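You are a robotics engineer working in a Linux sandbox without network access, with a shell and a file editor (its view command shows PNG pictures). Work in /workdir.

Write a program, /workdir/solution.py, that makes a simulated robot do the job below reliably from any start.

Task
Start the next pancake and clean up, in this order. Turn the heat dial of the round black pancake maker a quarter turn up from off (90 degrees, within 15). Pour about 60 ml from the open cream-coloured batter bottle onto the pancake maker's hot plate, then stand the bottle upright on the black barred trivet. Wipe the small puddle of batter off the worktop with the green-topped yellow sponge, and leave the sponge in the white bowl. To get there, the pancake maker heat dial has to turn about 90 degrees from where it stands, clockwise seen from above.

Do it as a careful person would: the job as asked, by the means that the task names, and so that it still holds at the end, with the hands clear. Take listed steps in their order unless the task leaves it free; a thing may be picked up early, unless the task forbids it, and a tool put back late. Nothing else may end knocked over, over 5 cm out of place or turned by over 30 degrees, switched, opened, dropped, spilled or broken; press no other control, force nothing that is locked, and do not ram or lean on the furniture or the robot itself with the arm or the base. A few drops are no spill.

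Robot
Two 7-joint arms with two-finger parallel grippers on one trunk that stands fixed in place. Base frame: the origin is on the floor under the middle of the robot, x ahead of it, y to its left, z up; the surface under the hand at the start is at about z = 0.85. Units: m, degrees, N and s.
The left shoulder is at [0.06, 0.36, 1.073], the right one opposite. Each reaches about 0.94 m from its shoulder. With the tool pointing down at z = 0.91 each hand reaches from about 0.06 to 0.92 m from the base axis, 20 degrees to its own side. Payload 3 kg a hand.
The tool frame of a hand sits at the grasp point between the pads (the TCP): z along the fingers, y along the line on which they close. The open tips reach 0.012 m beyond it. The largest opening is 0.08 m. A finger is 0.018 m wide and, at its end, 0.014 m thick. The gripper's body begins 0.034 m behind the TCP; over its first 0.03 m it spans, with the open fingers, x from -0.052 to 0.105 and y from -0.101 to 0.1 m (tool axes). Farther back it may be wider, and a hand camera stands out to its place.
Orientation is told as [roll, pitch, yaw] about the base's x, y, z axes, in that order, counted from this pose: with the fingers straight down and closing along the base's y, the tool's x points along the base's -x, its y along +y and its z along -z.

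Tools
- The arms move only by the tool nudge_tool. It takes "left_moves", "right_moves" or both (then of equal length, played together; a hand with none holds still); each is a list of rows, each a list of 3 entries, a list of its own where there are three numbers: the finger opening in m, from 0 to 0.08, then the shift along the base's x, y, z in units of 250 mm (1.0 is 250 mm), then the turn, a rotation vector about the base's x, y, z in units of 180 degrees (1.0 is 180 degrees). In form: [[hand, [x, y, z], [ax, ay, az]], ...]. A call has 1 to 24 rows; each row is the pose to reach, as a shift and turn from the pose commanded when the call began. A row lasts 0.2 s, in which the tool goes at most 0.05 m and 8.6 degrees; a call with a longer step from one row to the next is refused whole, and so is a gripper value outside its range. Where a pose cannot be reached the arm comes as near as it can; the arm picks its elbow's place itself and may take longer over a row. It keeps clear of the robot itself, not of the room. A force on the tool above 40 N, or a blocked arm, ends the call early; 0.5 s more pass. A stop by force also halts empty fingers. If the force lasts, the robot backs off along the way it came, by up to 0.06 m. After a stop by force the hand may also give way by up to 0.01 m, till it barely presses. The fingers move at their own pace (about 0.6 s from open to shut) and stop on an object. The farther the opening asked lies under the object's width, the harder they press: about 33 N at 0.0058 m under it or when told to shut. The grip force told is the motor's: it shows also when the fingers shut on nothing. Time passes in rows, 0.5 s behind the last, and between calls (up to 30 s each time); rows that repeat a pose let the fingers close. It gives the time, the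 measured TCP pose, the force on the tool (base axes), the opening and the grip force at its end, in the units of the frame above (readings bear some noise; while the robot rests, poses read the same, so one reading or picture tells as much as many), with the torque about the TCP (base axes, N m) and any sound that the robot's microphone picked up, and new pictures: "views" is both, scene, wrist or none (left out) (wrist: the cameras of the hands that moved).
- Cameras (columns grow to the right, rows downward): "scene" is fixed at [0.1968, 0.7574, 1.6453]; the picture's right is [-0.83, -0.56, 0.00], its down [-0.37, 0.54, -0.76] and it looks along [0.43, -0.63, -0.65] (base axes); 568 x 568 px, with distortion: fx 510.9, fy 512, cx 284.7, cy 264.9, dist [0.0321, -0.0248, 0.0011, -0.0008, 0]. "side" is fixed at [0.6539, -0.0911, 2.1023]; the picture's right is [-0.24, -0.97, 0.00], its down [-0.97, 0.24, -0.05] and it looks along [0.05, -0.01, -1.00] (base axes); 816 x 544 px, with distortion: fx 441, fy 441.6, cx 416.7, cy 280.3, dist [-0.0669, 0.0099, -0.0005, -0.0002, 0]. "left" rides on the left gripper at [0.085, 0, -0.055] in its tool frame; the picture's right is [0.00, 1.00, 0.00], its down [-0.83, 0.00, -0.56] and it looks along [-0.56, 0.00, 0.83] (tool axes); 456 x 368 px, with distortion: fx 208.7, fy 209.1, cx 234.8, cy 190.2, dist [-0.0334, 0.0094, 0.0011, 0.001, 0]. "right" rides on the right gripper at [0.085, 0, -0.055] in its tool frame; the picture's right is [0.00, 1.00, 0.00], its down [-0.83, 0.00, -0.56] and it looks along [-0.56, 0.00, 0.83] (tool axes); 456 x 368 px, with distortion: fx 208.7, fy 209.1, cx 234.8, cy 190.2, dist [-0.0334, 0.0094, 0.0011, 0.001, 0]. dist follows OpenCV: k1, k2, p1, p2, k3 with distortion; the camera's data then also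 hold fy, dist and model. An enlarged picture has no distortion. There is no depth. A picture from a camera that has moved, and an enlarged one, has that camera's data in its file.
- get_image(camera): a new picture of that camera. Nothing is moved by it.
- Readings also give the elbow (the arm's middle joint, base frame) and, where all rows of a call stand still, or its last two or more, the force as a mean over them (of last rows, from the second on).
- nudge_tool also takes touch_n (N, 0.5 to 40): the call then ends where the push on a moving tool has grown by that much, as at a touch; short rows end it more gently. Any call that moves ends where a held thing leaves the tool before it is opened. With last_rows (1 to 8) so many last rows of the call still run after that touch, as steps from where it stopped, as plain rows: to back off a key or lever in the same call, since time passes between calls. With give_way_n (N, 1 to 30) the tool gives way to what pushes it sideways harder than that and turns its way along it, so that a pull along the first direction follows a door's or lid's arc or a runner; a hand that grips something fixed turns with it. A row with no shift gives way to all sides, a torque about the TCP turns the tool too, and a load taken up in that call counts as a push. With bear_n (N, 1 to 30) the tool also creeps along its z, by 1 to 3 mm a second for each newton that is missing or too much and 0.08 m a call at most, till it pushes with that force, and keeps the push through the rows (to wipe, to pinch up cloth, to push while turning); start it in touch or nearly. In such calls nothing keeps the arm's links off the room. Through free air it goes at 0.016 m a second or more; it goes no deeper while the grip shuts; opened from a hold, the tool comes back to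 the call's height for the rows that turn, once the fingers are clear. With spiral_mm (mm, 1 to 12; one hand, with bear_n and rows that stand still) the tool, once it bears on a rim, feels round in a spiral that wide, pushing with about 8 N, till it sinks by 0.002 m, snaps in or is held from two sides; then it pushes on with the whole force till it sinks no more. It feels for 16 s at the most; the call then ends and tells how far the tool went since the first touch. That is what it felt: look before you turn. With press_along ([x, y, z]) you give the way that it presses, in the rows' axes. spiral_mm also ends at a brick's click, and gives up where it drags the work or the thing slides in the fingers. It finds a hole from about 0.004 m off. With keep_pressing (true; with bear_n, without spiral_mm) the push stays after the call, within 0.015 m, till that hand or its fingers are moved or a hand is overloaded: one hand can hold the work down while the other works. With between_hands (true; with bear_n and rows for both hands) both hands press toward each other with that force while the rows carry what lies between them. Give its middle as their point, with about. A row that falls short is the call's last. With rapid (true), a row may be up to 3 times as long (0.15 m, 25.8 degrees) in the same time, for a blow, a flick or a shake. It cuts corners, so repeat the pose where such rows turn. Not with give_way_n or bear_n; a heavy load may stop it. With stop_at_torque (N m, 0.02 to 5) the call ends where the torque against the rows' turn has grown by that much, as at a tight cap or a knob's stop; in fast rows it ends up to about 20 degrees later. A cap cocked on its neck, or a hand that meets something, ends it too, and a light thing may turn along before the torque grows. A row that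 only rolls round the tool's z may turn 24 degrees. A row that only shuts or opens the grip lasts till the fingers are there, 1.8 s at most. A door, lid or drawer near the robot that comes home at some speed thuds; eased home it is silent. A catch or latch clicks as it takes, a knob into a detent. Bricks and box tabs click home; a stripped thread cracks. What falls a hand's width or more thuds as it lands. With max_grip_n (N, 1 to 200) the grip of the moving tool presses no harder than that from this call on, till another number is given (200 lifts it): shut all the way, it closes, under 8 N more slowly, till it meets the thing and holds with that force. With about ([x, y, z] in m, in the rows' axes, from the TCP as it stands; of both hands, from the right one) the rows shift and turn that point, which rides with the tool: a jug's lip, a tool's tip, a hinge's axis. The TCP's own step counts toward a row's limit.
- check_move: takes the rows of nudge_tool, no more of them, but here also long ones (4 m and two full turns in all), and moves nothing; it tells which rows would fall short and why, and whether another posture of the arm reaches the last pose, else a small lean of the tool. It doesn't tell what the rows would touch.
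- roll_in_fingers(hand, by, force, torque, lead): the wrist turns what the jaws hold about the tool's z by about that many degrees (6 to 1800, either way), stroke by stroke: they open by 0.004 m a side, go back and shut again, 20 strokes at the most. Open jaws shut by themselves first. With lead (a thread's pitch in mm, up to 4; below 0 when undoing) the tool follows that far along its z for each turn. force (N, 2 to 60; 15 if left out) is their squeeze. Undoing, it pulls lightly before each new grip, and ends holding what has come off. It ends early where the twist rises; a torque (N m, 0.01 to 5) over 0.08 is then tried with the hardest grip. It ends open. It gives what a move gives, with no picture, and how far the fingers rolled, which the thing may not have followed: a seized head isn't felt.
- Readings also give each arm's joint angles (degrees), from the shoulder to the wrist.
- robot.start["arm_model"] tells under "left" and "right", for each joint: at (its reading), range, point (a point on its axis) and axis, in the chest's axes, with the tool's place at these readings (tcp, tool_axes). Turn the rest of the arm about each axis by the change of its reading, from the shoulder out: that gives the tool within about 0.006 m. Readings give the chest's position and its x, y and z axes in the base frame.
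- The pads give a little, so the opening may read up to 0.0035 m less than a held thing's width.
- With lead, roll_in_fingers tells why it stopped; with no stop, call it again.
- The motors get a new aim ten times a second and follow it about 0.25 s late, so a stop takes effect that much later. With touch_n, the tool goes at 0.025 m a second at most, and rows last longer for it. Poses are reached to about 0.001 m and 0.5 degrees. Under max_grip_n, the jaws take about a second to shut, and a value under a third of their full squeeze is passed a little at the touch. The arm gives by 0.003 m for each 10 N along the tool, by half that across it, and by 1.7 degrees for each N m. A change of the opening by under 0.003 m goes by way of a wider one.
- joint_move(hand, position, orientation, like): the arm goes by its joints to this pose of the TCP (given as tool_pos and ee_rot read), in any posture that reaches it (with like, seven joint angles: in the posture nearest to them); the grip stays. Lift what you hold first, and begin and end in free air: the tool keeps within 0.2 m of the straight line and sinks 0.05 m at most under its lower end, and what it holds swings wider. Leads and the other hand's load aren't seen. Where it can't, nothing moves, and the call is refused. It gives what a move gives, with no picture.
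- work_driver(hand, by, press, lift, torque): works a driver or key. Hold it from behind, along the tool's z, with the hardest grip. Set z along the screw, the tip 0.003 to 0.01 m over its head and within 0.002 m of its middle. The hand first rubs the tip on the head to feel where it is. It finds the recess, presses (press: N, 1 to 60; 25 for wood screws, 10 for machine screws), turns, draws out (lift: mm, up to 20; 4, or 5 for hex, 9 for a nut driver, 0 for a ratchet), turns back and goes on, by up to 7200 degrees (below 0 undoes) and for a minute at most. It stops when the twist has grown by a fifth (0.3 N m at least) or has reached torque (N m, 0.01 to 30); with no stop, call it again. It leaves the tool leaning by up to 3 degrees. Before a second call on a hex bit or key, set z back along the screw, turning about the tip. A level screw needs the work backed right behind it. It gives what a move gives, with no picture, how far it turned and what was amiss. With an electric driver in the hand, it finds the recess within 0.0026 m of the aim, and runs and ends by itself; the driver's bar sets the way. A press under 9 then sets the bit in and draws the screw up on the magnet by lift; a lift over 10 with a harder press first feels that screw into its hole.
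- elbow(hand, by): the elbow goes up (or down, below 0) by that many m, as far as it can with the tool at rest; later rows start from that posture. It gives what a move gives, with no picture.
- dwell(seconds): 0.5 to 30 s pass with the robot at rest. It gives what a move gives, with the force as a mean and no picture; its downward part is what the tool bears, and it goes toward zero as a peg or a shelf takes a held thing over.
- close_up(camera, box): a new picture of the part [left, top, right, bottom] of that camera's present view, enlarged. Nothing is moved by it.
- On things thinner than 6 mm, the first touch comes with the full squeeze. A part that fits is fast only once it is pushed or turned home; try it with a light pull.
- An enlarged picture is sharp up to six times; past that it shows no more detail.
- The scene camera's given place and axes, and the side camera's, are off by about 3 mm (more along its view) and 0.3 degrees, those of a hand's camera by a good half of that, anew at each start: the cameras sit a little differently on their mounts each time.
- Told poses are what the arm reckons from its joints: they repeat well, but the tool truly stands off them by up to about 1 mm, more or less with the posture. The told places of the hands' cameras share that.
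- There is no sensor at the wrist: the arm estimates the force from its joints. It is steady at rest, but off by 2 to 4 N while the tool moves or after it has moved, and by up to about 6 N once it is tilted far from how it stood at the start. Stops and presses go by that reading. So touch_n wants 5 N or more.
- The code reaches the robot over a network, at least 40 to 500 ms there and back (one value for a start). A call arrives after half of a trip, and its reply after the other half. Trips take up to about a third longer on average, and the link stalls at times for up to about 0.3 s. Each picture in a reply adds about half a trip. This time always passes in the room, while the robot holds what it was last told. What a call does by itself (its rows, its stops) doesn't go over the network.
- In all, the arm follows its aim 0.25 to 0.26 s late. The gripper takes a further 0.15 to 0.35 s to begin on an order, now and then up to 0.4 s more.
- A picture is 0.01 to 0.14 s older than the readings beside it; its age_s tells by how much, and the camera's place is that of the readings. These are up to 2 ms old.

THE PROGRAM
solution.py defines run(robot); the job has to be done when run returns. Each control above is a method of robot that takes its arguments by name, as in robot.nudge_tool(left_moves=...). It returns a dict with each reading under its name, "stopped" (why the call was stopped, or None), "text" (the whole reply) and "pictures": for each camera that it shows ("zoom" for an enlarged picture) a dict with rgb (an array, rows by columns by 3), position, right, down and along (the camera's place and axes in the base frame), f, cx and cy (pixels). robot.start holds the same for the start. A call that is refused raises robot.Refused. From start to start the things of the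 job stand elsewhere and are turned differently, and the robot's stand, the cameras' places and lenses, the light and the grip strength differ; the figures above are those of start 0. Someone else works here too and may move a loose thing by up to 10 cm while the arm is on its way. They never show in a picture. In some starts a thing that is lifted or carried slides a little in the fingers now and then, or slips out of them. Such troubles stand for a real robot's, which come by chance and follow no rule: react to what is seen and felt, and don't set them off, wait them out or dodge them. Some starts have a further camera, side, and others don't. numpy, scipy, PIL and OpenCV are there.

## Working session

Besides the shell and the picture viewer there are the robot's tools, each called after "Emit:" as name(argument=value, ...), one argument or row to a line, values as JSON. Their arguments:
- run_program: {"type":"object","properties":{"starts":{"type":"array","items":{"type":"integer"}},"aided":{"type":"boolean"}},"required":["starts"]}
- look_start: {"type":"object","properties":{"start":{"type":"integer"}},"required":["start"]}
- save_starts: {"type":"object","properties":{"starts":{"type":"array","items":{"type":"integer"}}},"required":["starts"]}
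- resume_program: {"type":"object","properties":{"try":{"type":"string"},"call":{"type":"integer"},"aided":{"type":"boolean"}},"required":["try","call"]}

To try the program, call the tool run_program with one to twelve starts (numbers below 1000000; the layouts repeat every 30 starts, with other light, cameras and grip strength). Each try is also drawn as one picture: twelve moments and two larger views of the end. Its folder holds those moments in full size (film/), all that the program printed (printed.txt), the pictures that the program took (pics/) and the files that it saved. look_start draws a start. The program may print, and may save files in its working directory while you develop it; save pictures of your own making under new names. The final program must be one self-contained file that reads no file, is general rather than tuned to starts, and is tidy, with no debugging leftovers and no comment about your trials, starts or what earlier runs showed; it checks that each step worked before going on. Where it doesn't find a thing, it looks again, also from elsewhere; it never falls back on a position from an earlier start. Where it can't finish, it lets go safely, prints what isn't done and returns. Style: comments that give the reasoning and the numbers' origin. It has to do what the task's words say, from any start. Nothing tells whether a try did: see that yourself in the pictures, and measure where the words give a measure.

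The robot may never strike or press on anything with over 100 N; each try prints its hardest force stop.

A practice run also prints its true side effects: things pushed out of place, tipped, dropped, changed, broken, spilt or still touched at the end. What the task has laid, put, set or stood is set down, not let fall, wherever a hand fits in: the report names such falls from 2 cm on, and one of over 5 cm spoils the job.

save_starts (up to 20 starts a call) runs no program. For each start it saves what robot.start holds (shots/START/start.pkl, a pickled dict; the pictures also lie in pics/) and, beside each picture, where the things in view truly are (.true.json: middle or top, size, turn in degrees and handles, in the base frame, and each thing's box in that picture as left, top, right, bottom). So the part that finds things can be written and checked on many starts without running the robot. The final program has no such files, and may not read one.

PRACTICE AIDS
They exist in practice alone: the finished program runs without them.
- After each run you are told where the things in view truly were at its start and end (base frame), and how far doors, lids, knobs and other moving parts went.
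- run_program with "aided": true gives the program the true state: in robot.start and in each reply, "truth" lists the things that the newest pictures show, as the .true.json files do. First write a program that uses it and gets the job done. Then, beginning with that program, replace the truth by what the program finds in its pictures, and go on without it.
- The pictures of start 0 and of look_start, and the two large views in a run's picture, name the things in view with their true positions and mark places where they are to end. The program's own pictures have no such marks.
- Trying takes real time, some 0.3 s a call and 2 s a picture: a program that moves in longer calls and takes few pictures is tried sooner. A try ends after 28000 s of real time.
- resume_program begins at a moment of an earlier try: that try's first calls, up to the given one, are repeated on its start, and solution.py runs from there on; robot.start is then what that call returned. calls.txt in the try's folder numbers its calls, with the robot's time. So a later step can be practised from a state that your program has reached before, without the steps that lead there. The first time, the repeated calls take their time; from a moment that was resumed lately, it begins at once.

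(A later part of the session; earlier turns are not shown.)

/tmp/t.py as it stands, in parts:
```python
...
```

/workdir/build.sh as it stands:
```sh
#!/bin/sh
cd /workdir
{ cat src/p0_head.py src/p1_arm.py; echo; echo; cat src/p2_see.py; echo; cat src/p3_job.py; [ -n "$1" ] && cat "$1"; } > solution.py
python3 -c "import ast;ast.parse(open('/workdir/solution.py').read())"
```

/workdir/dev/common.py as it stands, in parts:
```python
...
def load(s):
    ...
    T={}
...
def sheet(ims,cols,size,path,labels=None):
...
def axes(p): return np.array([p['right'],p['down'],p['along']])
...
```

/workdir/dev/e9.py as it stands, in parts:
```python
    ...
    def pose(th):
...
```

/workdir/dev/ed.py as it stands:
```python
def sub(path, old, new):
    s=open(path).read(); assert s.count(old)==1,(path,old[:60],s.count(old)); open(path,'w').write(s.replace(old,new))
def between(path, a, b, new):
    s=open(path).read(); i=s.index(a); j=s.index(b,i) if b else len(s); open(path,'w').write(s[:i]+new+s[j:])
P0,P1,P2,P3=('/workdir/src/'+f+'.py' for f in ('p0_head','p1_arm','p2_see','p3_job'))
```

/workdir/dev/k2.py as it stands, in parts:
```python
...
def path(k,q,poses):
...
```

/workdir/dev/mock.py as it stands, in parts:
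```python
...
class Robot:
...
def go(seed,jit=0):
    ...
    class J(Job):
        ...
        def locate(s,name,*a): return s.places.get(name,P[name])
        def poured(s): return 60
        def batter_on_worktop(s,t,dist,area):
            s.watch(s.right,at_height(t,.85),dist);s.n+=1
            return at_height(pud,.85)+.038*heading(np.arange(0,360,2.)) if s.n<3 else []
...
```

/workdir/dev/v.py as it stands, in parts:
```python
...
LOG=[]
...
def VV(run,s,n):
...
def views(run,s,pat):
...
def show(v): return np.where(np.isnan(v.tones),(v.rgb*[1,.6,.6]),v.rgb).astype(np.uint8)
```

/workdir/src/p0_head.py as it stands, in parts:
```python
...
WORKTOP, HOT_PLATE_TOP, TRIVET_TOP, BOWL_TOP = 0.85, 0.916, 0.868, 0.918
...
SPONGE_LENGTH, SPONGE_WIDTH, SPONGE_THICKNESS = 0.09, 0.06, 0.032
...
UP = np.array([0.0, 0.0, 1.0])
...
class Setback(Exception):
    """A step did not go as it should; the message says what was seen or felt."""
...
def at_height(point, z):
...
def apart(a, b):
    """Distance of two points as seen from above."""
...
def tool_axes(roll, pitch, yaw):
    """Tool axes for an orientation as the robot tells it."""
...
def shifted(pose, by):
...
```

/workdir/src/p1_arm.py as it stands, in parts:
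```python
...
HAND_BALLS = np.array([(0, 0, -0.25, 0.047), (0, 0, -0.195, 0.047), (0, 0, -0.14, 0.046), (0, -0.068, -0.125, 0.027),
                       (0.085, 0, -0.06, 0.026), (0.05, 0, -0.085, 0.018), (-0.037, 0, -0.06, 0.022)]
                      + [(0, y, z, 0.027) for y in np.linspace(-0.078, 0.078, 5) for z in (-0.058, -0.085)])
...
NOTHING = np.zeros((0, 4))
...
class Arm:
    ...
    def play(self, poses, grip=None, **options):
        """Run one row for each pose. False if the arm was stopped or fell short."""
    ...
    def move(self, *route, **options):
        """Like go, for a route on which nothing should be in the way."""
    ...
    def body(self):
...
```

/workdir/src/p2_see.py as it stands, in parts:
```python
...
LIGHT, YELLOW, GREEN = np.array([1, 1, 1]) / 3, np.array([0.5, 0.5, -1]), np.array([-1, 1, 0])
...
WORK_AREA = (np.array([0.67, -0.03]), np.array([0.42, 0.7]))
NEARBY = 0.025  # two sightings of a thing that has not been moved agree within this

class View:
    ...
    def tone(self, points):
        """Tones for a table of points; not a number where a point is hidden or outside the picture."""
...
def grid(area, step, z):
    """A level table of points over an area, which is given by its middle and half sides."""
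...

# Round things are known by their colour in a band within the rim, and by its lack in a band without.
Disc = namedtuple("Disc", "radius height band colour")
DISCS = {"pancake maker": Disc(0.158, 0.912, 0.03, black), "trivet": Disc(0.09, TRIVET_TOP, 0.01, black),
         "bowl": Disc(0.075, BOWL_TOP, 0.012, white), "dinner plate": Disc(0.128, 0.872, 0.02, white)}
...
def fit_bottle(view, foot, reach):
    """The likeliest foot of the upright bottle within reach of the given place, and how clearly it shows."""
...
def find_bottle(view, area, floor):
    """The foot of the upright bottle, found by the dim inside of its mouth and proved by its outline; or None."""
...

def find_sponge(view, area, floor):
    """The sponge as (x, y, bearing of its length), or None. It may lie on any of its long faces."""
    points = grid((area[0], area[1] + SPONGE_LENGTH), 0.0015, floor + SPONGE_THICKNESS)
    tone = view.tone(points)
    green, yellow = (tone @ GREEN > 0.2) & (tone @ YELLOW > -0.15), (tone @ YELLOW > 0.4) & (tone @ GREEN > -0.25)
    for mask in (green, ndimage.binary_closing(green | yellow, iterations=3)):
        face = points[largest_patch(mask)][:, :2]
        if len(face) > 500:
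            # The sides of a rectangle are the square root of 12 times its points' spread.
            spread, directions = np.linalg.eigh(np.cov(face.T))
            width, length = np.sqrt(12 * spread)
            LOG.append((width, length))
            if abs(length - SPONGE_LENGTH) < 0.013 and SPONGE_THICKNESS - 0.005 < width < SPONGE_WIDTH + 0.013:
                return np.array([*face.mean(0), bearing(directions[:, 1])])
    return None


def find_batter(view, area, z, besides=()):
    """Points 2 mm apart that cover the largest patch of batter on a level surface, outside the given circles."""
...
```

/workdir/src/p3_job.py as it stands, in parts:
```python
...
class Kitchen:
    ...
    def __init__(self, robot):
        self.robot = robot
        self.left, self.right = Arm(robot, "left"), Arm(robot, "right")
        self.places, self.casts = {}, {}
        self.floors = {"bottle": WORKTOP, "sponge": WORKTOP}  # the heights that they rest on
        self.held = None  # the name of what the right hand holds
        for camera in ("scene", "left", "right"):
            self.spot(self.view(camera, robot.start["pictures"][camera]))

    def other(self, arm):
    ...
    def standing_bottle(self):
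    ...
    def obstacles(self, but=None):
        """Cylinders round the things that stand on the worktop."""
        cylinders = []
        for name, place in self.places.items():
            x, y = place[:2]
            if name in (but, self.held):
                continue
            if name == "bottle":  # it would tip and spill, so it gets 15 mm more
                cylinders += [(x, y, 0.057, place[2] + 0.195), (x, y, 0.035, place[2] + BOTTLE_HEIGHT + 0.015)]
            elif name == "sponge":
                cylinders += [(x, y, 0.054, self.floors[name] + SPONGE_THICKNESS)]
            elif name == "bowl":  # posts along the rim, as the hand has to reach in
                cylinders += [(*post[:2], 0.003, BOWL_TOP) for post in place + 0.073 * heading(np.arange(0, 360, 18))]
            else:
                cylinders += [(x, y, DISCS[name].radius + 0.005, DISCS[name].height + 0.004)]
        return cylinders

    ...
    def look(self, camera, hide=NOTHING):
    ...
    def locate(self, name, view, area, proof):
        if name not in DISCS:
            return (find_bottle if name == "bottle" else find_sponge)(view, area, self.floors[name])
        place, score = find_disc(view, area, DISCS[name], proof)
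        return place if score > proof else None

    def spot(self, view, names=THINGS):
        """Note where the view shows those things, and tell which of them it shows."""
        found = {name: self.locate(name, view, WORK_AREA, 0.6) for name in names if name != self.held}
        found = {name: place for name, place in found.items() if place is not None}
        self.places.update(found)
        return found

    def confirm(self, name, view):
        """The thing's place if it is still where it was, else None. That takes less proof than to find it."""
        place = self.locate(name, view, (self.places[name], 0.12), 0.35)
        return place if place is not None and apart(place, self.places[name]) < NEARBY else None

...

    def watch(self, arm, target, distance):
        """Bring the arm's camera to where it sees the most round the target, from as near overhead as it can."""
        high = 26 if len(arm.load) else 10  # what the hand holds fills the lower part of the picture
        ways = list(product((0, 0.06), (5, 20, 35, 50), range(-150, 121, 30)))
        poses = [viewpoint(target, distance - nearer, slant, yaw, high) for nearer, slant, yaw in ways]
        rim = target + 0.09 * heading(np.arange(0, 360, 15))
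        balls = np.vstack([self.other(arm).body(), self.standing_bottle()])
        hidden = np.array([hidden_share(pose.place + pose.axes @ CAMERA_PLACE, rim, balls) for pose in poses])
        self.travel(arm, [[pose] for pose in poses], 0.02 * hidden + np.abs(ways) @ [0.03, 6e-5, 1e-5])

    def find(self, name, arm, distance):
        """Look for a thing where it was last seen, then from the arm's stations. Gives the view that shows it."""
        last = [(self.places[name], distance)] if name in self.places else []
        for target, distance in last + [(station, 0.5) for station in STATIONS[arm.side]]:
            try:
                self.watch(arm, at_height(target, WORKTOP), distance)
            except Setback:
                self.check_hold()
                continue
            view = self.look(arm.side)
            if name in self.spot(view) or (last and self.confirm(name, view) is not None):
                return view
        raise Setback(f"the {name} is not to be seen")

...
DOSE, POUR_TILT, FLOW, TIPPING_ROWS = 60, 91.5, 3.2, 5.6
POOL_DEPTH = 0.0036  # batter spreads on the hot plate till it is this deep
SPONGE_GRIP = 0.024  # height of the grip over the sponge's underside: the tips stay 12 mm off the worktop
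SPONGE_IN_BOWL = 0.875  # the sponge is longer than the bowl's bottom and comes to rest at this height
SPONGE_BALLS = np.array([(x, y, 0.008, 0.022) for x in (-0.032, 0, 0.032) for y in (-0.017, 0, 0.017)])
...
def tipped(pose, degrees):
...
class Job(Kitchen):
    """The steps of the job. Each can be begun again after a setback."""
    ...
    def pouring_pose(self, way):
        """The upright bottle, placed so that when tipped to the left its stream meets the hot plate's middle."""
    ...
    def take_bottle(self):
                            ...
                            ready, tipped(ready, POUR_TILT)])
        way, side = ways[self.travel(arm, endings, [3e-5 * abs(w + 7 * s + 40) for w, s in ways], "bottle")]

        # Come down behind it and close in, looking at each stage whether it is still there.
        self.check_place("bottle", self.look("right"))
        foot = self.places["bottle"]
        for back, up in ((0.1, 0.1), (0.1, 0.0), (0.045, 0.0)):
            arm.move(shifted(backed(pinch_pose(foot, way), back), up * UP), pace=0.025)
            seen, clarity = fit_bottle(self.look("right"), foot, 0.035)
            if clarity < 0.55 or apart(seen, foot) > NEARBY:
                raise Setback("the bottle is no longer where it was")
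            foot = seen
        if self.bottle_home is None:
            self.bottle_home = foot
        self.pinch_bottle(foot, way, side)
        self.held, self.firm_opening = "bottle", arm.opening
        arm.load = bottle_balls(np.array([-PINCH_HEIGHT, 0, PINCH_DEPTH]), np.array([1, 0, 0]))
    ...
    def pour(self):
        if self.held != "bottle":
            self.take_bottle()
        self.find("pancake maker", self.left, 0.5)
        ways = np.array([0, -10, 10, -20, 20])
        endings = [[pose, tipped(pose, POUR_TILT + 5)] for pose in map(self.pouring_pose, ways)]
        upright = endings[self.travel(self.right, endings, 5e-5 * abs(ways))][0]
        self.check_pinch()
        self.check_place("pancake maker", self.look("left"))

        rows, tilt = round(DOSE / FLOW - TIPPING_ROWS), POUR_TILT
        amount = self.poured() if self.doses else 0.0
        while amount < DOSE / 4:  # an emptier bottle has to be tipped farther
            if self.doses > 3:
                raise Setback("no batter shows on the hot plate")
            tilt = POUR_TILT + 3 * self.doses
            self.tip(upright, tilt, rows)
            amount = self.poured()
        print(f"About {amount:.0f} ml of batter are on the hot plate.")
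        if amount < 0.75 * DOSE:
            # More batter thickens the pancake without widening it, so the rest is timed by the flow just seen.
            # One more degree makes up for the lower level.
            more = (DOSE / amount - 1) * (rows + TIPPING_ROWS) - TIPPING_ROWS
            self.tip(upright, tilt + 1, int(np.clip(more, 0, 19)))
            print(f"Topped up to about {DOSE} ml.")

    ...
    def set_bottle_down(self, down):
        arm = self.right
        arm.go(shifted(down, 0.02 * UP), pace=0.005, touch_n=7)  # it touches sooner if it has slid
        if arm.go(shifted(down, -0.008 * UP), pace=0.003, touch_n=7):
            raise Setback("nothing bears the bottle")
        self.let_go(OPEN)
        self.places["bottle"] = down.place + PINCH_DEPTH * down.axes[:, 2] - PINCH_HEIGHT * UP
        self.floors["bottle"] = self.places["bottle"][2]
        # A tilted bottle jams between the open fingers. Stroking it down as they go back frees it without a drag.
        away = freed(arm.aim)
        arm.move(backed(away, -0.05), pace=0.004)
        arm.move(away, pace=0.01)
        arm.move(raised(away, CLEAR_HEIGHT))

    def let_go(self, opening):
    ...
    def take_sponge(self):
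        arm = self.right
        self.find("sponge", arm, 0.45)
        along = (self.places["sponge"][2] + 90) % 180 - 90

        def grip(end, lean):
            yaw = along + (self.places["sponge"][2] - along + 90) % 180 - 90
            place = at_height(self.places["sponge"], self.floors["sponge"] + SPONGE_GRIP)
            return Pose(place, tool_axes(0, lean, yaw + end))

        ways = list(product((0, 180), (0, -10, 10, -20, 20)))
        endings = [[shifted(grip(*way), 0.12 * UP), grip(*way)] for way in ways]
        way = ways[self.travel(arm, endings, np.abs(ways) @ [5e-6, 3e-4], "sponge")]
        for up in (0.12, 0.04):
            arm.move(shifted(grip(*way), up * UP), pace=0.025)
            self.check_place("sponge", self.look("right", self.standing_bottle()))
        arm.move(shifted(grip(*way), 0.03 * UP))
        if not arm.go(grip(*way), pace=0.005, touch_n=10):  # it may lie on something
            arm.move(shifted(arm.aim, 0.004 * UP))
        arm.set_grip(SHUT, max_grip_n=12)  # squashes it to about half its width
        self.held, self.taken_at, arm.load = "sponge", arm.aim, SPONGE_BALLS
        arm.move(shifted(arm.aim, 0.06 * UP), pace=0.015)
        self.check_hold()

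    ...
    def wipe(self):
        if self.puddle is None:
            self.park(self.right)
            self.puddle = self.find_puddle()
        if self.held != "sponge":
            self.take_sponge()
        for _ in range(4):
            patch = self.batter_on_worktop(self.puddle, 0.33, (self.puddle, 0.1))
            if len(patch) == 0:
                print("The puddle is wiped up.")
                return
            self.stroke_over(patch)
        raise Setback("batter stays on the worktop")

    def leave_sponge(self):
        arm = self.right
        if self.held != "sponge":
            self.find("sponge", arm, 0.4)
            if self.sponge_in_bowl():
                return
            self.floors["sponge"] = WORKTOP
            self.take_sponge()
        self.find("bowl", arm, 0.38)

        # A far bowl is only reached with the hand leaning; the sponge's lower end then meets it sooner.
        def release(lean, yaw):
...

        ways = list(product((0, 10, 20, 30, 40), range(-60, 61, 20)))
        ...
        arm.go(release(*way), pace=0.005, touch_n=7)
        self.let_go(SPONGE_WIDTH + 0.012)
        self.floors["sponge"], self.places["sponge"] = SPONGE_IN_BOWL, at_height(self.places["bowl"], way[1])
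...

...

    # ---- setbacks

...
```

```bash
cd /workdir && cut -c1-200 runs/008_start0/printed.txt | head -50; echo; cut -c1-200 runs/010_start0/printed.txt | head -50
```

```text
t=108.6 right at [0.6577 0.151  1.0402] err 0.4mm 0.2deg open 0.0768 gf 33.1 F [-2.  -1.2 -2.6] M [0.   0.29 0.61] q [36.3, 35.6, 15.9, 95.4, -124.2, 64.9, -134.7]
89 1 tilt 89.0 area 0.0 [-2.07, -1.04, -2.77]
89 3 tilt 89.0 area 0.0 [-1.91, -1.06, -2.96]
89 10 tilt 89.0 area 0.0 [-2.12, -1.29, -3.26]
89 20 tilt 89.0 area 0.0 [-1.96, -1.48, -2.87]
t=148.5 right at [0.6574 0.1518 1.0391] err 1.2mm 0.2deg open 0.0768 gf 32.8 F [-2.4 -1.2 -2.9] M [-0.11  0.18  0.6 ] q [36.6, 35.8, 15.7, 95.4, -124.5, 65.3, -135.5]
90 1 tilt 90.1 area 100.94 [-2.3, -1.29, -2.54]
90 3 tilt 90.1 area 191.84 [-2.5, -1.04, -1.57]
90 10 tilt 90.1 area 203.55 [-2.61, -0.64, -1.39]
90 20 tilt 90.1 area 204.78 [-2.38, -0.79, -1.87]
t=188.6 right at [0.6576 0.1518 1.0402] err 0.5mm 0.2deg open 0.0768 gf 32.1 F [-2.1 -0.1 -1.8] M [-0.02  0.21  0.41] q [36.6, 35.7, 15.7, 95.3, -124.1, 64.9, -136.7]
91 1 tilt 91.1 area 203.47 [-1.99, -0.2, -1.5]
91 3 tilt 91.1 area 204.63 [-1.8, -0.27, -1.13]
91 10 tilt 91.0 area 203.41 [-1.92, 0.11, -1.21]
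91 20 tilt 91.0 area 204.6 [-2.22, 0.37, -1.1]
t=228.6 right at [0.6572 0.1521 1.0396] err 0.9mm 0.2deg open 0.0767 gf 32.3 F [-2.4  0.3 -0.9] M [0.04 0.23 0.41] q [36.8, 35.8, 15.5, 95.2, -124.3, 65.2, -137.4]
92 1 tilt 92.0 area 206.18 [-2.51, 0.18, -0.86]
92 3 tilt 92.0 area 205.55 [-2.45, -0.04, -0.72]
92 10 tilt 92.0 area 205.85 [-2.29, 0.02, -0.37]
92 20 tilt 92.0 area 202.13 [-2.07, -0.21, -0.26]
t=276.5 right at [ 0.6577 -0.0021  1.0392] err 0.9mm 0.3deg open 0.0767 gf 32.4 F [-0.9 -1.3 -0.4] M [-0.13  0.29  0.53] q [17.8, 20.5, 22.5, 119.3, -135.8, 63.2, -33.9]
area 204.98
t=279.4 left at [0.6808 0.4676 1.1125] err 0.9mm 0.2deg open 0.0796 gf 0.1 F [0.1 0.6 0.4] M [-0.13  0.18 -0.04] q [-15.5, 21.0, -6.5, 86.9, 37.9, 89.4, -118.0]
t=281.1 left at [0.6813 0.4928 0.9699] err 0.9mm 0.2deg open 0.0796 gf 0.0 F [0.9 1.9 0.5] M [-0.23  0.17  0.  ] q [-22.1, 34.8, -3.9, 88.6, 47.3, 87.7, -131.6]

t=45.1 left at [0.6186 0.4506 1.2499] err 1.5mm 0.4deg open 0.0796 gf 0.0 F [0.8 1.  0.4] M [-0.19  0.15 -0.09] q [-0.2, 1.4, -9.2, 90.5, 0.6, 87.8, -9.6]
t=48.2 left at [0.6939 0.4458 1.1635] err 0.9mm 0.4deg open 0.0796 gf 0.0 F [0.8 1.3 2.3] M [-0.08 -0.01 -0.03] q [-8.4, 30.3, -13.1, 63.8, 33.4, 107.9, 53.6]
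t=50.2 left at [0.6934 0.2858 1.1734] err 1.3mm 0.2deg open 0.0796 gf 0.1 F [2.1 2.3 2.6] M [-0.2   0.18 -0.17] q [3.1, 22.5, -8.5, 75.2, 33.9, 97.3, 65.0]
t=51.4 left at [0.693  0.2853 1.1297] err 1.8mm 0.2deg open 0.0796 gf 0.0 F [-0.4  2.1  1.9] M [-0.23  0.12  0.13] q [3.7, 22.3, -8.4, 81.5, 33.9, 91.8, 62.0]
t=53.8 left at [0.6937 0.4461 1.1637] err 1.3mm 0.3deg open 0.0796 gf 0.0 F [0.1 0.1 0.2] M [-0.08  0.09 -0.16] q [-9.2, 30.3, -12.1, 63.7, 32.9, 107.8, 53.6]
t=60.9 right at [0.6577 0.1511 1.0403] err 0.6mm 0.2deg open 0.0768 gf 33.1 F [-0.5 -0.8 -1.8] M [0.06 0.35 0.36] q [36.3, 35.6, 15.9, 95.4, -124.3, 64.9, -133.7]
88 tilt 88.1 area 21.46
t=62.4 right at [0.6577 0.151  1.0391] err 1.0mm 0.1deg open 0.0768 gf 32.5 F [-1.3 -0.7 -1. ] M [0.03 0.42 0.38] q [36.4, 35.8, 15.8, 95.4, -124.4, 65.1, -133.9]
88.5 tilt 88.5 area 41.79
t=68.2 right at [0.6582 0.1484 1.0392] err 0.8mm 0.0deg open 0.0768 gf 33.0 F [-1.1  0.9 -1. ] M [0.08 0.42 0.22] q [28.0, 37.3, 26.1, 96.4, -128.4, 68.8, -47.6]
area 54.16
t=70.0 right at [0.6581 0.2477 1.0396] err 0.7mm 0.1deg open 0.0768 gf 33.4 F [-1.3 -0.7 -1.5] M [-0.01  0.34  0.44] q [35.9, 52.2, 28.4, 73.4, -127.1, 70.5, -58.5]
t=71.8 left at [0.6932 0.286  1.1739] err 1.4mm 0.3deg open 0.0796 gf 0.0 F [-0.1  1.5  1. ] M [-0.11 -0.02 -0.02] q [2.4, 22.4, -7.5, 75.1, 33.5, 97.2, 65.3]
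t=73.1 left at [0.6934 0.2857 1.129 ] err 1.2mm 0.3deg open 0.0796 gf 0.0 F [-0.3  1.5  0. ] M [-0.25  0.1   0.07] q [2.8, 22.3, -7.4, 81.6, 33.5, 91.6, 62.2]
t=75.5 left at [0.6931 0.4455 1.1631] err 1.5mm 0.2deg open 0.0796 gf 0.0 F [-0.2  0.   1.3] M [-0.04  0.16  0.01] q [-9.7, 30.0, -11.1, 64.1, 32.4, 107.5, 53.8]
t=83.0 right at [0.6579 0.1508 1.0401] err 0.3mm 0.2deg open 0.0768 gf 32.6 F [-0.8 -0.1 -1.5] M [0.08 0.34 0.4 ] q [36.7, 35.6, 15.4, 95.5, -124.2, 64.8, -135.1]
89.5 tilt 89.7 area 74.55
t=84.5 right at [0.6574 0.1515 1.0391] err 1.1mm 0.1deg open 0.0768 gf 32.4 F [-0.7 -0.6 -1.2] M [0.08 0.34 0.46] q [36.9, 35.7, 15.3, 95.4, -124.2, 65.0, -135.4]
90 tilt 90.1 area 76.91
t=85.8 right at [0.6583 0.152  1.0395] err 0.8mm 0.2deg open 0.0768 gf 32.5 F [-0.9  0.  -0.8] M [0.04 0.33 0.35] q [36.9, 35.9, 15.2, 95.1, -124.3, 65.0, -135.9]
90.5 tilt 90.5 area 114.82
t=91.6 right at [0.6579 0.1486 1.0391] err 1.0mm 0.2deg open 0.0768 gf 32.6 F [-0.3 -0.7 -1.2] M [0.04 0.26 0.46] q [28.5, 37.2, 25.5, 96.4, -128.2, 68.9, -47.6]
area 138.02
t=93.4 right at [0.6578 0.2483 1.0388] err 1.2mm 0.2deg open 0.0768 gf 32.7 F [-2.  -0.7 -1.2] M [0.02 0.41 0.56] q [36.5, 52.3, 27.6, 73.1, -126.7, 70.5, -58.5]
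t=95.2 left at [0.6936 0.2866 1.1742] err 1.4mm 0.3deg open 0.0796 gf 0.1 F [0.2 0.8 1. ] M [-0.06  0.07 -0.05] q [1.6, 22.4, -6.6, 75.0, 33.2, 97.1, 65.4]
t=96.4 left at [0.6937 0.2861 1.1288] err 1.0mm 0.3deg open 0.0796 gf 0.1 F [0.3 0.1 0.9] M [ 0.04  0.11 -0.02] q [4.5, 22.5, -9.6, 81.4, 34.2, 92.0, 61.8]
t=98.9 left at [0.6934 0.4466 1.1625] err 1.6mm 0.3deg open 0.0796 gf 0.1 F [-0.5  1.  -0.9] M [-0.14  0.12  0.14] q [-8.5, 30.3, -13.2, 63.9, 33.3, 107.9, 53.4]
```

```bash
cd /workdir && grep -n -i "rows\|area\|tilt" dev/e8.py | cut -c1-260 | head -14; for d in runs/011_* ; do echo == ${d##*_} $(grep -v "^t=\|^    bottle\|^$" $d/printed.txt | cut -c1-70 | tr '\n' ';' | cut -c1-520); done; grep -v "^t=\|^    bottle\|^$" runs/010_start0/printed.txt | tr '\n' ';' | cut -c1-700
```

```text
42:        r=robot.get_image(camera='left');keep(r,f'p_{a}');ar=pool(r['pictures']['left'],pc);print('#',t,a,'tilt',np.degrees(np.arccos(mm[2,0])).round(2),'area',ar)
45:    r=robot.get_image(camera='left');print('# area',pool(r['pictures']['left'],pc));keep(r,'l1e')
49:    print('#',r['t'],'second',a,'tilt',np.degrees(np.arccos(mm[2,0])).round(2))
51:    r=robot.get_image(camera='left');print('# area',pool(r['pictures']['left'],pc));keep(r,'l2e')
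== start120 # 44.4 85.5 tilt 85.2 area 16.56;# 45.2 86.0 tilt 85.9 area 17.6;# 46.0 86.5 tilt 86.2 area 18.28;# 46.9 87.0 tilt 86.9 area 19.31;# 47.7 87.5 tilt 87.4 area 20.54;# 48.6 88.0 tilt 88.1 area 22.11;# 49.5 88.5 tilt 88.4 area 22.62;# 50.3 89.0 tilt 88.7 area 23.34;# 51.1 89.5 tilt 89.4 area 23.71;# 52.0 90.0 tilt 90.0 area 24.9;# 52.8 90.5 tilt 90.6 area 27.45;# 53.7 91.0 tilt 90.9 area 28.27;# 54.5 91.5 tilt 91.2 area 27.13;# 55.4 92.0 tilt 92.0 area 37.14;# 56.2 92.5 tilt 92.4 area 122.47;# area 168.88;# 70.0 secon
== start150 # 48.6 85.5 tilt 85.4 area 16.36;# 49.7 86.0 tilt 85.8 area 17.89;# 50.9 86.5 tilt 86.4 area 18.61;# 52.0 87.0 tilt 87.0 area 20.23;# 53.2 87.5 tilt 87.4 area 22.65;# 54.4 88.0 tilt 87.8 area 23.23;# 55.5 88.5 tilt 88.6 area 22.72;# 56.7 89.0 tilt 89.0 area 24.98;# 57.8 89.5 tilt 89.3 area 24.83;# 59.0 90.0 tilt 90.0 area 27.22;# 60.1 90.5 tilt 90.6 area 26.89;# 61.3 91.0 tilt 90.9 area 28.92;# 62.5 91.5 tilt 91.7 area 72.77;# 63.6 92.0 tilt 92.1 area 139.14;# 64.8 92.5 tilt 92.5 area 199.87;# area 227.83;# 79.9 se
== start180 # 46.8 85.5 tilt 85.3 area 16.54;# 47.8 86.0 tilt 85.9 area 18.62;# 48.8 86.5 tilt 86.6 area 23.15;# 49.8 87.0 tilt 87.2 area 23.78;# 50.8 87.5 tilt 87.5 area 21.57;# 51.8 88.0 tilt 88.2 area 25.09;# 52.8 88.5 tilt 88.5 area 22.89;# 53.8 89.0 tilt 88.8 area 24.05;# 54.8 89.5 tilt 89.4 area 27.34;# 55.8 90.0 tilt 89.7 area 27.37;# 56.8 90.5 tilt 90.6 area 29.27;# 57.8 91.0 tilt 90.9 area 30.51;# 58.8 91.5 tilt 91.6 area 62.28;# 59.8 92.0 tilt 92.0 area 135.89;# area 187.59;# 74.3 second 91.98708172542146 tilt 91.7;#
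== start210 # 44.2 85.5 tilt 85.6 area 12.22;# 45.0 86.0 tilt 85.9 area 12.62;# 45.9 86.5 tilt 86.6 area 13.53;# 46.7 87.0 tilt 87.2 area 14.66;# 47.5 87.5 tilt 87.4 area 15.35;# 48.4 88.0 tilt 88.1 area 16.21;# 49.2 88.5 tilt 88.7 area 18.04;# 50.0 89.0 tilt 89.0 area 17.69;# 50.9 89.5 tilt 89.6 area 19.47;# 51.7 90.0 tilt 90.3 area 19.45;# 52.5 90.5 tilt 90.2 area 20.7;# 53.3 91.0 tilt 91.0 area 21.06;# 54.2 91.5 tilt 91.7 area 28.66;# 55.0 92.0 tilt 92.1 area 97.58;# 55.8 92.5 tilt 92.6 area 148.52;# area 191.1;# 70.4 secon
== start240 # 52.9 85.5 tilt 85.4 area 17.26;# 54.7 86.0 tilt 86.1 area 17.39;# 56.3 86.5 tilt 86.3 area 18.57;# 58.0 87.0 tilt 87.0 area 20.19;# 59.7 87.5 tilt 87.6 area 21.79;# 61.4 88.0 tilt 87.8 area 22.4;# 63.1 88.5 tilt 88.5 area 21.41;# 64.8 89.0 tilt 89.1 area 22.93;# 66.5 89.5 tilt 89.4 area 25.17;# 68.2 90.0 tilt 90.0 area 26.02;# 69.9 90.5 tilt 90.6 area 29.1;# 71.6 91.0 tilt 90.9 area 25.53;# 73.3 91.5 tilt 91.6 area 72.19;# area 141.49;# 90.6 second 91.4743798459348 tilt 91.4;# area 147.13;
== start30 # 50.6 85.5 tilt 85.4 area 11.75;# 52.0 86.0 tilt 85.7 area 12.24;# 53.4 86.5 tilt 86.3 area 12.74;# 54.8 87.0 tilt 86.9 area 14.37;# 56.1 87.5 tilt 87.5 area 14.75;# 57.8 88.0 tilt 87.8 area 16.79;# 59.1 88.5 tilt 88.5 area 16.74;# 60.5 89.0 tilt 89.1 area 17.09;# 61.8 89.5 tilt 89.4 area 17.17;# 63.2 90.0 tilt 90.1 area 18.37;# 64.7 90.5 tilt 90.4 area 18.64;# 66.0 91.0 tilt 90.7 area 19.19;# 67.5 91.5 tilt 91.6 area 56.82;# 68.9 92.0 tilt 92.0 area 121.35;# 70.3 92.5 tilt 92.7 area 140.0;# area 267.38;# 86.6 sec
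== start60 # 52.5 85.5 tilt 85.6 area 15.11;# 54.1 86.0 tilt 85.9 area 15.76;# 55.8 86.5 tilt 86.5 area 17.52;# 57.3 87.0 tilt 86.8 area 17.22;# 58.9 87.5 tilt 87.5 area 18.98;# 60.5 88.0 tilt 87.8 area 19.87;# 62.1 88.5 tilt 88.4 area 19.41;# 63.7 89.0 tilt 89.0 area 20.69;# 65.3 89.5 tilt 89.6 area 22.23;# 66.9 90.0 tilt 89.9 area 22.45;# 68.5 90.5 tilt 90.5 area 22.89;# 70.0 91.0 tilt 90.8 area 24.41;# 71.6 91.5 tilt 91.5 area 65.24;# 73.2 92.0 tilt 92.0 area 138.16;# area 193.76;# 90.0 second 92.60788693293854 tilt 92.5;#
== start90 # 46.5 85.5 tilt 85.7 area 10.29;# 47.4 86.0 tilt 85.7 area 10.09;# 48.4 86.5 tilt 86.3 area 11.91;# 49.3 87.0 tilt 87.2 area 13.34;# 50.3 87.5 tilt 87.8 area 15.39;# 51.2 88.0 tilt 87.8 area 14.98;# 52.2 88.5 tilt 88.4 area 16.41;# 53.2 89.0 tilt 88.9 area 17.09;# 54.1 89.5 tilt 89.5 area 17.58;# 55.1 90.0 tilt 90.1 area 19.04;# 56.0 90.5 tilt 90.5 area 18.31;# 57.0 91.0 tilt 91.1 area 20.88;# 58.0 91.5 tilt 91.7 area 37.34;# 58.9 92.0 tilt 92.2 area 108.44;# area 172.1;# 73.5 second 92.0926652041723 tilt 92.1;# a
88 tilt 88.1 area 21.46;88.5 tilt 88.5 area 41.79;area 54.16;89.5 tilt 89.7 area 74.55;90 tilt 90.1 area 76.91;90.5 tilt 90.5 area 114.82;area 138.02;
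```

```bash
cd /workdir && sed -n 30,53p dev/e8.py | cut -c1-230; for d in runs/011_* ; do echo == ${d##*_} $(grep "^# area\|second" $d/printed.txt | cut -c1-30 | tr '\n' ';'); done; for d in runs/012_*; do echo == ${d##*_} $(grep -v "^t=\|^    bottle\|^$" $d/printed.txt | cut -c1-90 | tr '\n' ';' | cut -c1-400); done; for s in 0 1 8 11; do grep -B4 "batter .* cm2" runs/015_start$s/printed.txt | head -5 | cut -c1-100; done
```

```text
        p=pc-dd*0.135-z*0.03;p[2]=1.04
        return p,rot(z,-th)@R
    r=A.go(*pose(0),step=0.025,views='wrist');bt(r)
    m=np.array(truth(r)['batter bottle']['centre'])+UP*0.106
    def level(n):
        L.cam_to(m+UP*0.11,RL)
        r=L.cam_to(m+UP*0.06,RL,views='wrist')
        r=zoom_at(robot,'left',r['pictures']['left'],m,56);keep(r,n)
    level('l0');L.cam_to(watch,RL)
    A.play([(*pose(a),0) for a in np.r_[5:81:5,83,85]])
    for a in np.arange(85.5,95,0.5):
        r=A.go(*pose(a),turn=1);mm=rpy(*r['right_ee_rot']);t=r['t']
        r=robot.get_image(camera='left');keep(r,f'p_{a}');ar=pool(r['pictures']['left'],pc);print('#',t,a,'tilt',np.degrees(np.arccos(mm[2,0])).round(2),'area',ar)
        if ar>A1 or A.open<0.05: break
    A.play([(*pose(a),0) for a in np.r_[a-3:0:-6,0]])
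    r=robot.get_image(camera='left');print('# area',pool(r['pictures']['left'],pc));keep(r,'l1e')
    level('l1');L.cam_to(watch,RL)
    a+=DL
    r=A.play([(*pose(x),0) for x in np.r_[np.linspace(6,a-3,15),a-1,[a]*8]]);mm=rpy(*r['right_ee_rot'])
    print('#',r['t'],'second',a,'tilt',np.degrees(np.arccos(mm[2,0])).round(2))
    A.play([(*pose(a),0) for a in np.r_[a-3:0:-6,0]])
    r=robot.get_image(camera='left');print('# area',pool(r['pictures']['left'],pc));keep(r,'l2e')
    level('l2')
    print('\n'*2500)
== start120 # area 168.88;# 70.0 second 92.4260507224886;# area 167.22;
== start150 # area 227.83;# 79.9 second 92.9045977423822;# area 244.14;
== start180 # area 187.59;# 74.3 second 91.9870817254214;# area 190.45;
== start210 # area 191.1;# 70.4 second 92.2514149377967;# area 193.66;
== start240 # area 141.49;# 90.6 second 91.4743798459348;# area 147.13;
== start30 # area 267.38;# 86.6 second 92.9567782781824;# area 303.55;
== start60 # area 193.76;# 90.0 second 92.6078869329385;# area 201.23;
== start90 # area 172.1;# 73.5 second 92.0926652041723;# area 172.03;
== start30 # hold rows 17;
== start60 # hold rows 11;
== start90 # hold rows 6;
    spot pancake maker 0.02 True [0.676  0.2864 0.912 ] [0.842]
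      t166.8 r [0.6592 0.1536 1.0447] F[-2.1  0.1 -1.5] o0.0779  
      t171.3 r [0.6588 0.1531 1.0448] F[ 0.1 -0.7 -1.2] o0.0779  
      t174.9 r [0.6589 0.1537 1.0449] F[-1.9 -0.7 -2. ] o0.0751  
    batter 175.3 cm2 [0.6813 0.2884 0.9196]
    spot pancake maker 0.02 True [0.6767 0.334  0.912 ] [0.814]
      t197.4 r [0.6604 0.2025 1.0445] F[-1.5  2.4 -3.8] o0.0794  
      t201.8 r [0.6606 0.2026 1.045 ] F[-1.1  2.1 -1.6] o0.0794  
      t205.4 r [0.6597 0.2035 1.0448] F[-1.6  2.1 -2.8] o0.0781  
    batter 182.5 cm2 [0.6791 0.3414 0.9196]
    spot pancake maker 0.02 True [0.7778 0.2352 0.912 ] [0.789]
      t95.9 r [0.76   0.1029 1.0448] F[ 3.3 -0.2 -6.7] o0.0796  
      t100.1 r [0.7602 0.1032 1.045 ] F[ 3.7 -0.2 -5. ] o0.0796  
      t103.7 r [0.7602 0.1027 1.0452] F[ 4.3  0.2 -5.7] o0.0796  
    batter 171.2 cm2 [0.7814 0.2532 0.9196]
    spot pancake maker 0.02 True [0.7746 0.2833 0.912 ] [0.788]
      t114.9 r [0.7565 0.152  1.0444] F[-0.2 -2.  -4.5] o0.0755  
      t119.3 r [0.7567 0.1519 1.0452] F[-0.4  0.2 -3.9] o0.0755  
      t122.8 r [0.7561 0.1522 1.0446] F[-1.6 -2.  -2.8] o0.0755  
    batter 162.8 cm2 [0.799  0.2918 0.9196]
```

```bash
cd /workdir; for s in 0 1 8 11 9 13; do echo == $s $(grep -B1 "locate trivet 0.35" runs/019_start$s/trace.txt | cut -c1-80| tr -s ' ' | tr '\n' ';'); done; grep -A400 "puddle is wiped" runs/019_start11/trace.txt | grep -v "locate \(dinner\|trivet\|bottle\|panc\)" | cut -c1-130 | head -20; python3 - <<'EOF'
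import sys;sys.path.insert(0,'/workdir/dev')
from v import *
ims=[];lab=[]
for s in (11,0,9):
    n=views(19,s,'leave_sponge attempt')[0]
    for k in (n,n+1):
        v=VV(19,s,k);ims.append(show(v));lab.append(f'{s}:{k}');del LOG[:];print(s,k,find_sponge(v,(v.d['places']['bowl'],.1),.875),np.round(LOG,3))
sheet(ims[::2]+ims[1::2],3,(456,368),'/tmp/a.png',lab[::2]+lab[1::2])
EOF
```

```text
== 0 view 37 scene stand_bottle attempt; locate trivet 0.35 None [0.087];--; view 39 left stand_bottle attempt; locate trivet 0.35 [ 0.4442 -0.4102 0.868 ] [0.483];
== 1 view 25 scene stand_bottle attempt; locate trivet 0.35 [ 0.4453 -0.3457 0.868 ] [0.636];
== 8 view 25 scene stand_bottle attempt; locate trivet 0.35 [ 0.5693 -0.3442 0.868 ] [0.588];
== 11 view 39 scene stand_bottle attempt; locate trivet 0.35 [ 0.593 -0.467 0.868] [0.568];
== 9 view 25 scene stand_bottle attempt; locate trivet 0.35 [ 0.524 -0.455 0.868] [0.811];--; view 27 left stand_bottle attempt; locate trivet 0.35 [ 0.5047 -0.4383 0.868 ] [0.561];
== 13 view 25 scene stand_bottle attempt; locate trivet 0.35 [ 0.4263 -0.3377 0.868 ] [0.679];
>> The puddle is wiped up.
      t343.7 r [ 0.8047 -0.4198  1.1517] F[-0.6  1.4 -0.8] o0.0317  
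  travel watch/r [None, 0.93, 25.0, 0.045, 16.0, 80.0] q[-9. 20.  5. 89.  1. 45. -6.] [ 0.8047 -0.4198  1.1517]
   view 47 right find leave_sponge
    locate bowl 0.6 [ 0.929 -0.423  0.918] [0.853]
      t354.1 r [ 0.9293 -0.4223  1.0265] F[ 1.1  1.4 -0.1] o0.0317  
  travel leave_sponge/r [None, 0.93, 22.0, 0.003, 8.0, 35.0] q[  3.  61. -11.  38. -10.  58.  44.] [ 0.9293 -0.4223  1.0265]
   view 48 right leave_sponge attempt
    locate bowl 0.35 [ 0.93  -0.423  0.918] [0.844]
      t355.8 r [ 0.9301 -0.4225  0.9667] F[-3.  -0.2  0.6] o0.0317  
      t358.6 r [ 0.9303 -0.4229  0.9169] F[0.2 0.7 0. ] o0.0317  
      t360.1 r [ 0.9304 -0.4227  0.917 ] F[0.3 0.4 0.1] o0.0717  
      t362.3 r [ 0.9302 -0.4224  1.0262] F[-2.3  2.1  0. ] o0.0717  
      t366.2 r [ 0.7942 -0.4223  1.1409] F[0.3 0.3 0.9] o0.0797  
  travel watch/r [None, 0.93, 25.0, 0.037, 14.0, 80.0] q[-7. 27.  3. 73. -0. 68. -5.] [ 0.7942 -0.4223  1.1409]
   view 49 right find leave_sponge
    locate bowl 0.6 [ 0.925 -0.423  0.918] [0.74]
    locate sponge 0.35 None [0.059 0.112 0.068 0.111]
      t372.2 r [ 0.5588 -0.0493  1.2689] F[-0.9  2.   0.4] o0.0797  
  travel watch/r [None, 0.93, 5.0, 0.014, 56.0, 80.0] q[ 18.  24.  15.  55.   4. 118.  35.] [ 0.5588 -0.0493  1.2689]
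11 48 None []
11 49 None [[0.059 0.112]
 [0.068 0.111]]
0 48 None []
0 49 None [[0.063 0.109]
 [0.062 0.118]]
9 36 None []
9 37 None [[0.059 0.107]
 [0.067 0.106]]
```

View /tmp/a.png

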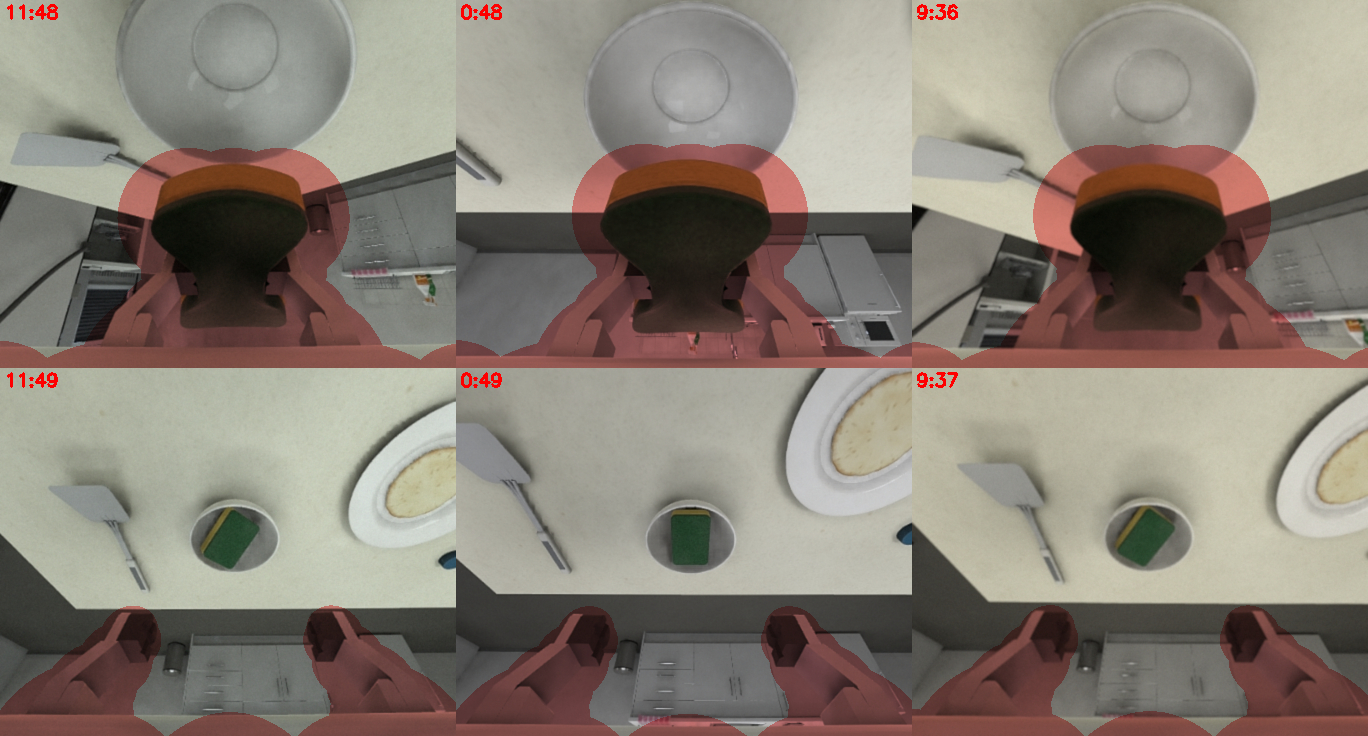

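```bash
cd /workdir && python3 - <<'EOF'
import sys;sys.path.insert(0,'/workdir/dev')
from ed import *
sub(P2,'NEARBY = 0.025 ','NEARBY = 0.03 ')
sub(P3,'fit_bottle(self.look("right"), foot, 0.035)','fit_bottle(self.look("right"), foot, 0.04)')
sub(P2,'''# Round things are known''','''def sponge_green(tone):
    return (tone @ GREEN > 0.2) & (tone @ YELLOW > -0.15)


def sponge_green_or_yellow(tone):
    return sponge_green(tone) | (tone @ YELLOW > 0.4) & (tone @ GREEN > -0.25)


# Round things are known''')
between(P2,'    green, yellow = (tone','        face = points','''    for mask in (sponge_green(tone), ndimage.binary_closing(sponge_green_or_yellow(tone), iterations=3)):
''')
between(P3,'        found = {name: self.locate(','    def confirm(','''        found = []
        for name in names:
            place = None if name == self.held else self.locate(name, view, WORK_AREA, 0.6)
            if place is not None:
                found.append(name)
                # A view from afar is less exact, so it only counts where it brings news.
                if apart(place, view.eye) < 0.35 or name not in self.places or apart(place, self.places[name]) > NEARBY:
                    self.places[name] = place
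        return found

''')
sub(P3,'def watch(self, arm, target, distance):','def watch(self, arm, target, distance, past=NOTHING):')
sub(P3,'balls = np.vstack([self.other(arm).body(), self.standing_bottle()])','balls = np.vstack([self.other(arm).body(), self.standing_bottle(), past])')
sub(P3,'def find(self, name, arm, distance):','def find(self, name, arm, distance, past=NOTHING):')
sub(P3,'self.watch(arm, at_height(target, WORKTOP), distance)\n            except','self.watch(arm, at_height(target, WORKTOP), distance, past)\n            except')
sub(P3,'''        self.find("pancake maker", self.left, 0.5)
        ways = np.array([0, -10''','''        pouring = tipped(self.pouring_pose(0), POUR_TILT)
        in_sight = np.vstack([HAND_BALLS, self.right.load])
        in_sight[:, :3] = pouring.place + in_sight[:, :3] @ pouring.axes.T
        self.find("pancake maker", self.left, 0.5, in_sight)
        ways = np.array([0, -10''')
between(P3,'''        if self.held != "sponge":
            self.find("sponge", arm, 0.4)''','        self.find("bowl", arm, 0.38)','''        if self.held != "sponge":
            if self.sponge_in_bowl():
                return
            self.take_sponge()
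''')
between(P3,'        self.let_go(SPONGE_WIDTH + 0.012)','    # ---- setbacks','''        self.let_go(SPONGE_OPENING)
        del self.places["sponge"]
        arm.move(shifted(release(*way), 0.11 * UP), pace=0.015)
        if not self.sponge_in_bowl():
            raise Setback("the sponge is not in the bowl")
        print("The sponge lies in the bowl.")

    def sponge_in_bowl(self):
        """Whether the sponge's colours, half as much as its top at least, centre on the bowl."""
        view = self.find("bowl", self.right, 0.4)
        points = grid((self.places["bowl"], 0.12), 0.002, SPONGE_IN_BOWL + SPONGE_THICKNESS)
        seen = points[sponge_green_or_yellow(view.tone(points))]
        return (len(seen) * 0.002 ** 2 > SPONGE_LENGTH * SPONGE_WIDTH / 2
                and apart(seen.mean(0), self.places["bowl"]) < 0.04)

''')
sub(P3,'''SPONGE_IN_BOWL = 0.875''','''SPONGE_OPENING = SPONGE_WIDTH + 0.012  # no wider than need be, as it may lie close beside something
SPONGE_IN_BOWL = 0.875''')
sub(P3,'''        self.find("sponge", arm, 0.45)
''','''        arm.grip = SPONGE_OPENING
        self.find("sponge", arm, 0.45)
''')
# floors: only the bottle changes its floor
sub(P3,'''        self.floors = {"bottle": WORKTOP, "sponge": WORKTOP}  # the heights that they rest on
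''','')
sub(P3,'self.floors[name] + SPONGE_THICKNESS','WORKTOP + SPONGE_THICKNESS')
sub(P3,'''        if name not in DISCS:
            return (find_bottle if name == "bottle" else find_sponge)(view, area, self.floors[name])
''','''        if name == "bottle":
            return find_bottle(view, area, self.places[name][2] if name in self.places else WORKTOP)
        if name == "sponge":
            return find_sponge(view, area)
''')
sub(P3,'''        self.floors["bottle"] = self.places["bottle"][2]
''','')
sub(P3,'self.floors["sponge"] + SPONGE_GRIP','WORKTOP + SPONGE_GRIP')
sub(P2,'def find_sponge(view, area, floor):','def find_sponge(view, area):')
sub(P2,'0.0015, floor + SPONGE_THICKNESS)','0.0015, WORKTOP + SPONGE_THICKNESS)')
sub('/workdir/dev/mock.py',"        def poured(s): return 60\n","        def poured(s): return 60\n        def sponge_in_bowl(s): s.find('bowl',s.right,.4);return True\n")
EOF
cat > dev/x1.py <<'EOF'


def _tip(self, upright, tilt, rows):
    import time
    arm = self.right; out = open('flow.txt', 'w')
    def meas(tag):
        r = self.robot.get_image(camera='left'); c = time.process_time(); p = r['pictures']['left']
        a = len(find_batter(self.view('left', p), (self.places["pancake maker"], 0.11), HOT_PLATE_TOP + POOL_DEPTH)) * .04
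        out.write(f"{tag:.1f} {np.degrees(np.arccos(tool_axes(*r['right_ee_rot'])[2, 0])) if 'right_ee_rot' in r else np.degrees(np.arccos(arm.pose.axes[2, 0])):.2f} {T[0]:.2f} {r.get('t', 0):.2f} {p.get('age_s', 0):.2f} {a:.1f} {arm.opening:.4f} {time.process_time() - c:.2f}\n"); out.flush()
        return a, r.get('t', 0)
    T = [0]; rd = arm.read
    def read(r): rd(r); T[0] = r['t']
    arm.read = read
    arm.play([tipped(upright, t) for t in [*np.linspace(5, 80, 16), 83, 85.5, 87.5, 88.5, 89]])
    self.doses += 1
    for t in np.arange(89, 96, .4):
        if t > 89: arm.play([tipped(upright, t)])
        a, t0 = meas(t)
        if a > 8: break
    for n in range(10):
        a, t1 = meas(t)
        if t1 > t0 + 5: break
        time.sleep(.15)
    arm.move(upright, swing=6)
    meas(0)
Job.tip = _tip
EOF
cat dev/x1.py dev/trace.py > /tmp/t.py; ./build.sh /tmp/t.py; OMP_NUM_THREADS=1 OPENBLAS_NUM_THREADS=1 python3 dev/mock.py "[1,8]" 1 0 0 | grep "panc\|pour\|sponge\|FAIL" | cut -c1-150
python3 - <<'EOF'
import sys;sys.path.insert(0,'/workdir/dev')
from common import *
o=[]
for s in range(30):
    d,T=load(s);c=lambda n:np.array(T[n]['centre'])[:2];C=np.array(T['sponge']['corners'])[:,:2];u=(C[1]-C[0]);u/=np.linalg.norm(u);A=np.array([u,[-u[1],u[0]]])
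    g={}
    for n,p,r in (('plate',c('pancake maker')+[.096,-.395],.128),('trivet',c('trivet'),.09),('bowl',c('cereal bowl'),.075),('pud',c('pancake maker')+[-.14,-.405],.035)):
        q=np.maximum(np.abs(A@(p-c('sponge')))-[.045,.03],0);g[n]=np.linalg.norm(q)-r
    n=min(g,key=g.get);o.append(f'{s}:{n}{g[n]*1e3:.0f}')
print(*o)
EOF
```

```text
0:pud56 1:plate11 2:plate11 3:plate11 4:plate11 5:plate11 6:trivet59 7:pud48 8:plate11 9:pud57 10:plate11 11:pud83 12:trivet55 13:plate11 14:plate11 15:plate11 16:bowl35 17:plate11 18:trivet61 19:plate11 20:pud33 21:plate11 22:plate51 23:plate11 24:trivet50 25:pud25 26:trivet29 27:pud35 28:trivet67 29:plate11multiprocessing.pool.RemoteTraceback: 
"""
Traceback (most recent call last):
  File "/workdir/dev/mock.py", line 54, in go
    t=time.time();job=J(R)
                      ~^^^
  File "<string>", line 217, in __init__
  File "<string>", line 36, in __init__
  File "<string>", line 96, in spot
AttributeError: 'NoneType' object has no attribute 'eye'
"""

The above exception was the direct cause of the following exception:

Traceback (most recent call last):
  File "/workdir/dev/mock.py", line 62, in <module>
    for r in p.starmap(go,[(s,int(sys.argv[3])) for s in eval(sys.argv[1])],1): sys.stdout.write(r+'\n')
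             ~~~~~~~~~^^^^^^^^^^^^^^^^^^^^^^^^^^^^^^^^^^^^^^^^^^^^^^^^^^^^^^^^
AttributeError: 'NoneType' object has no attribute 'eye'
```

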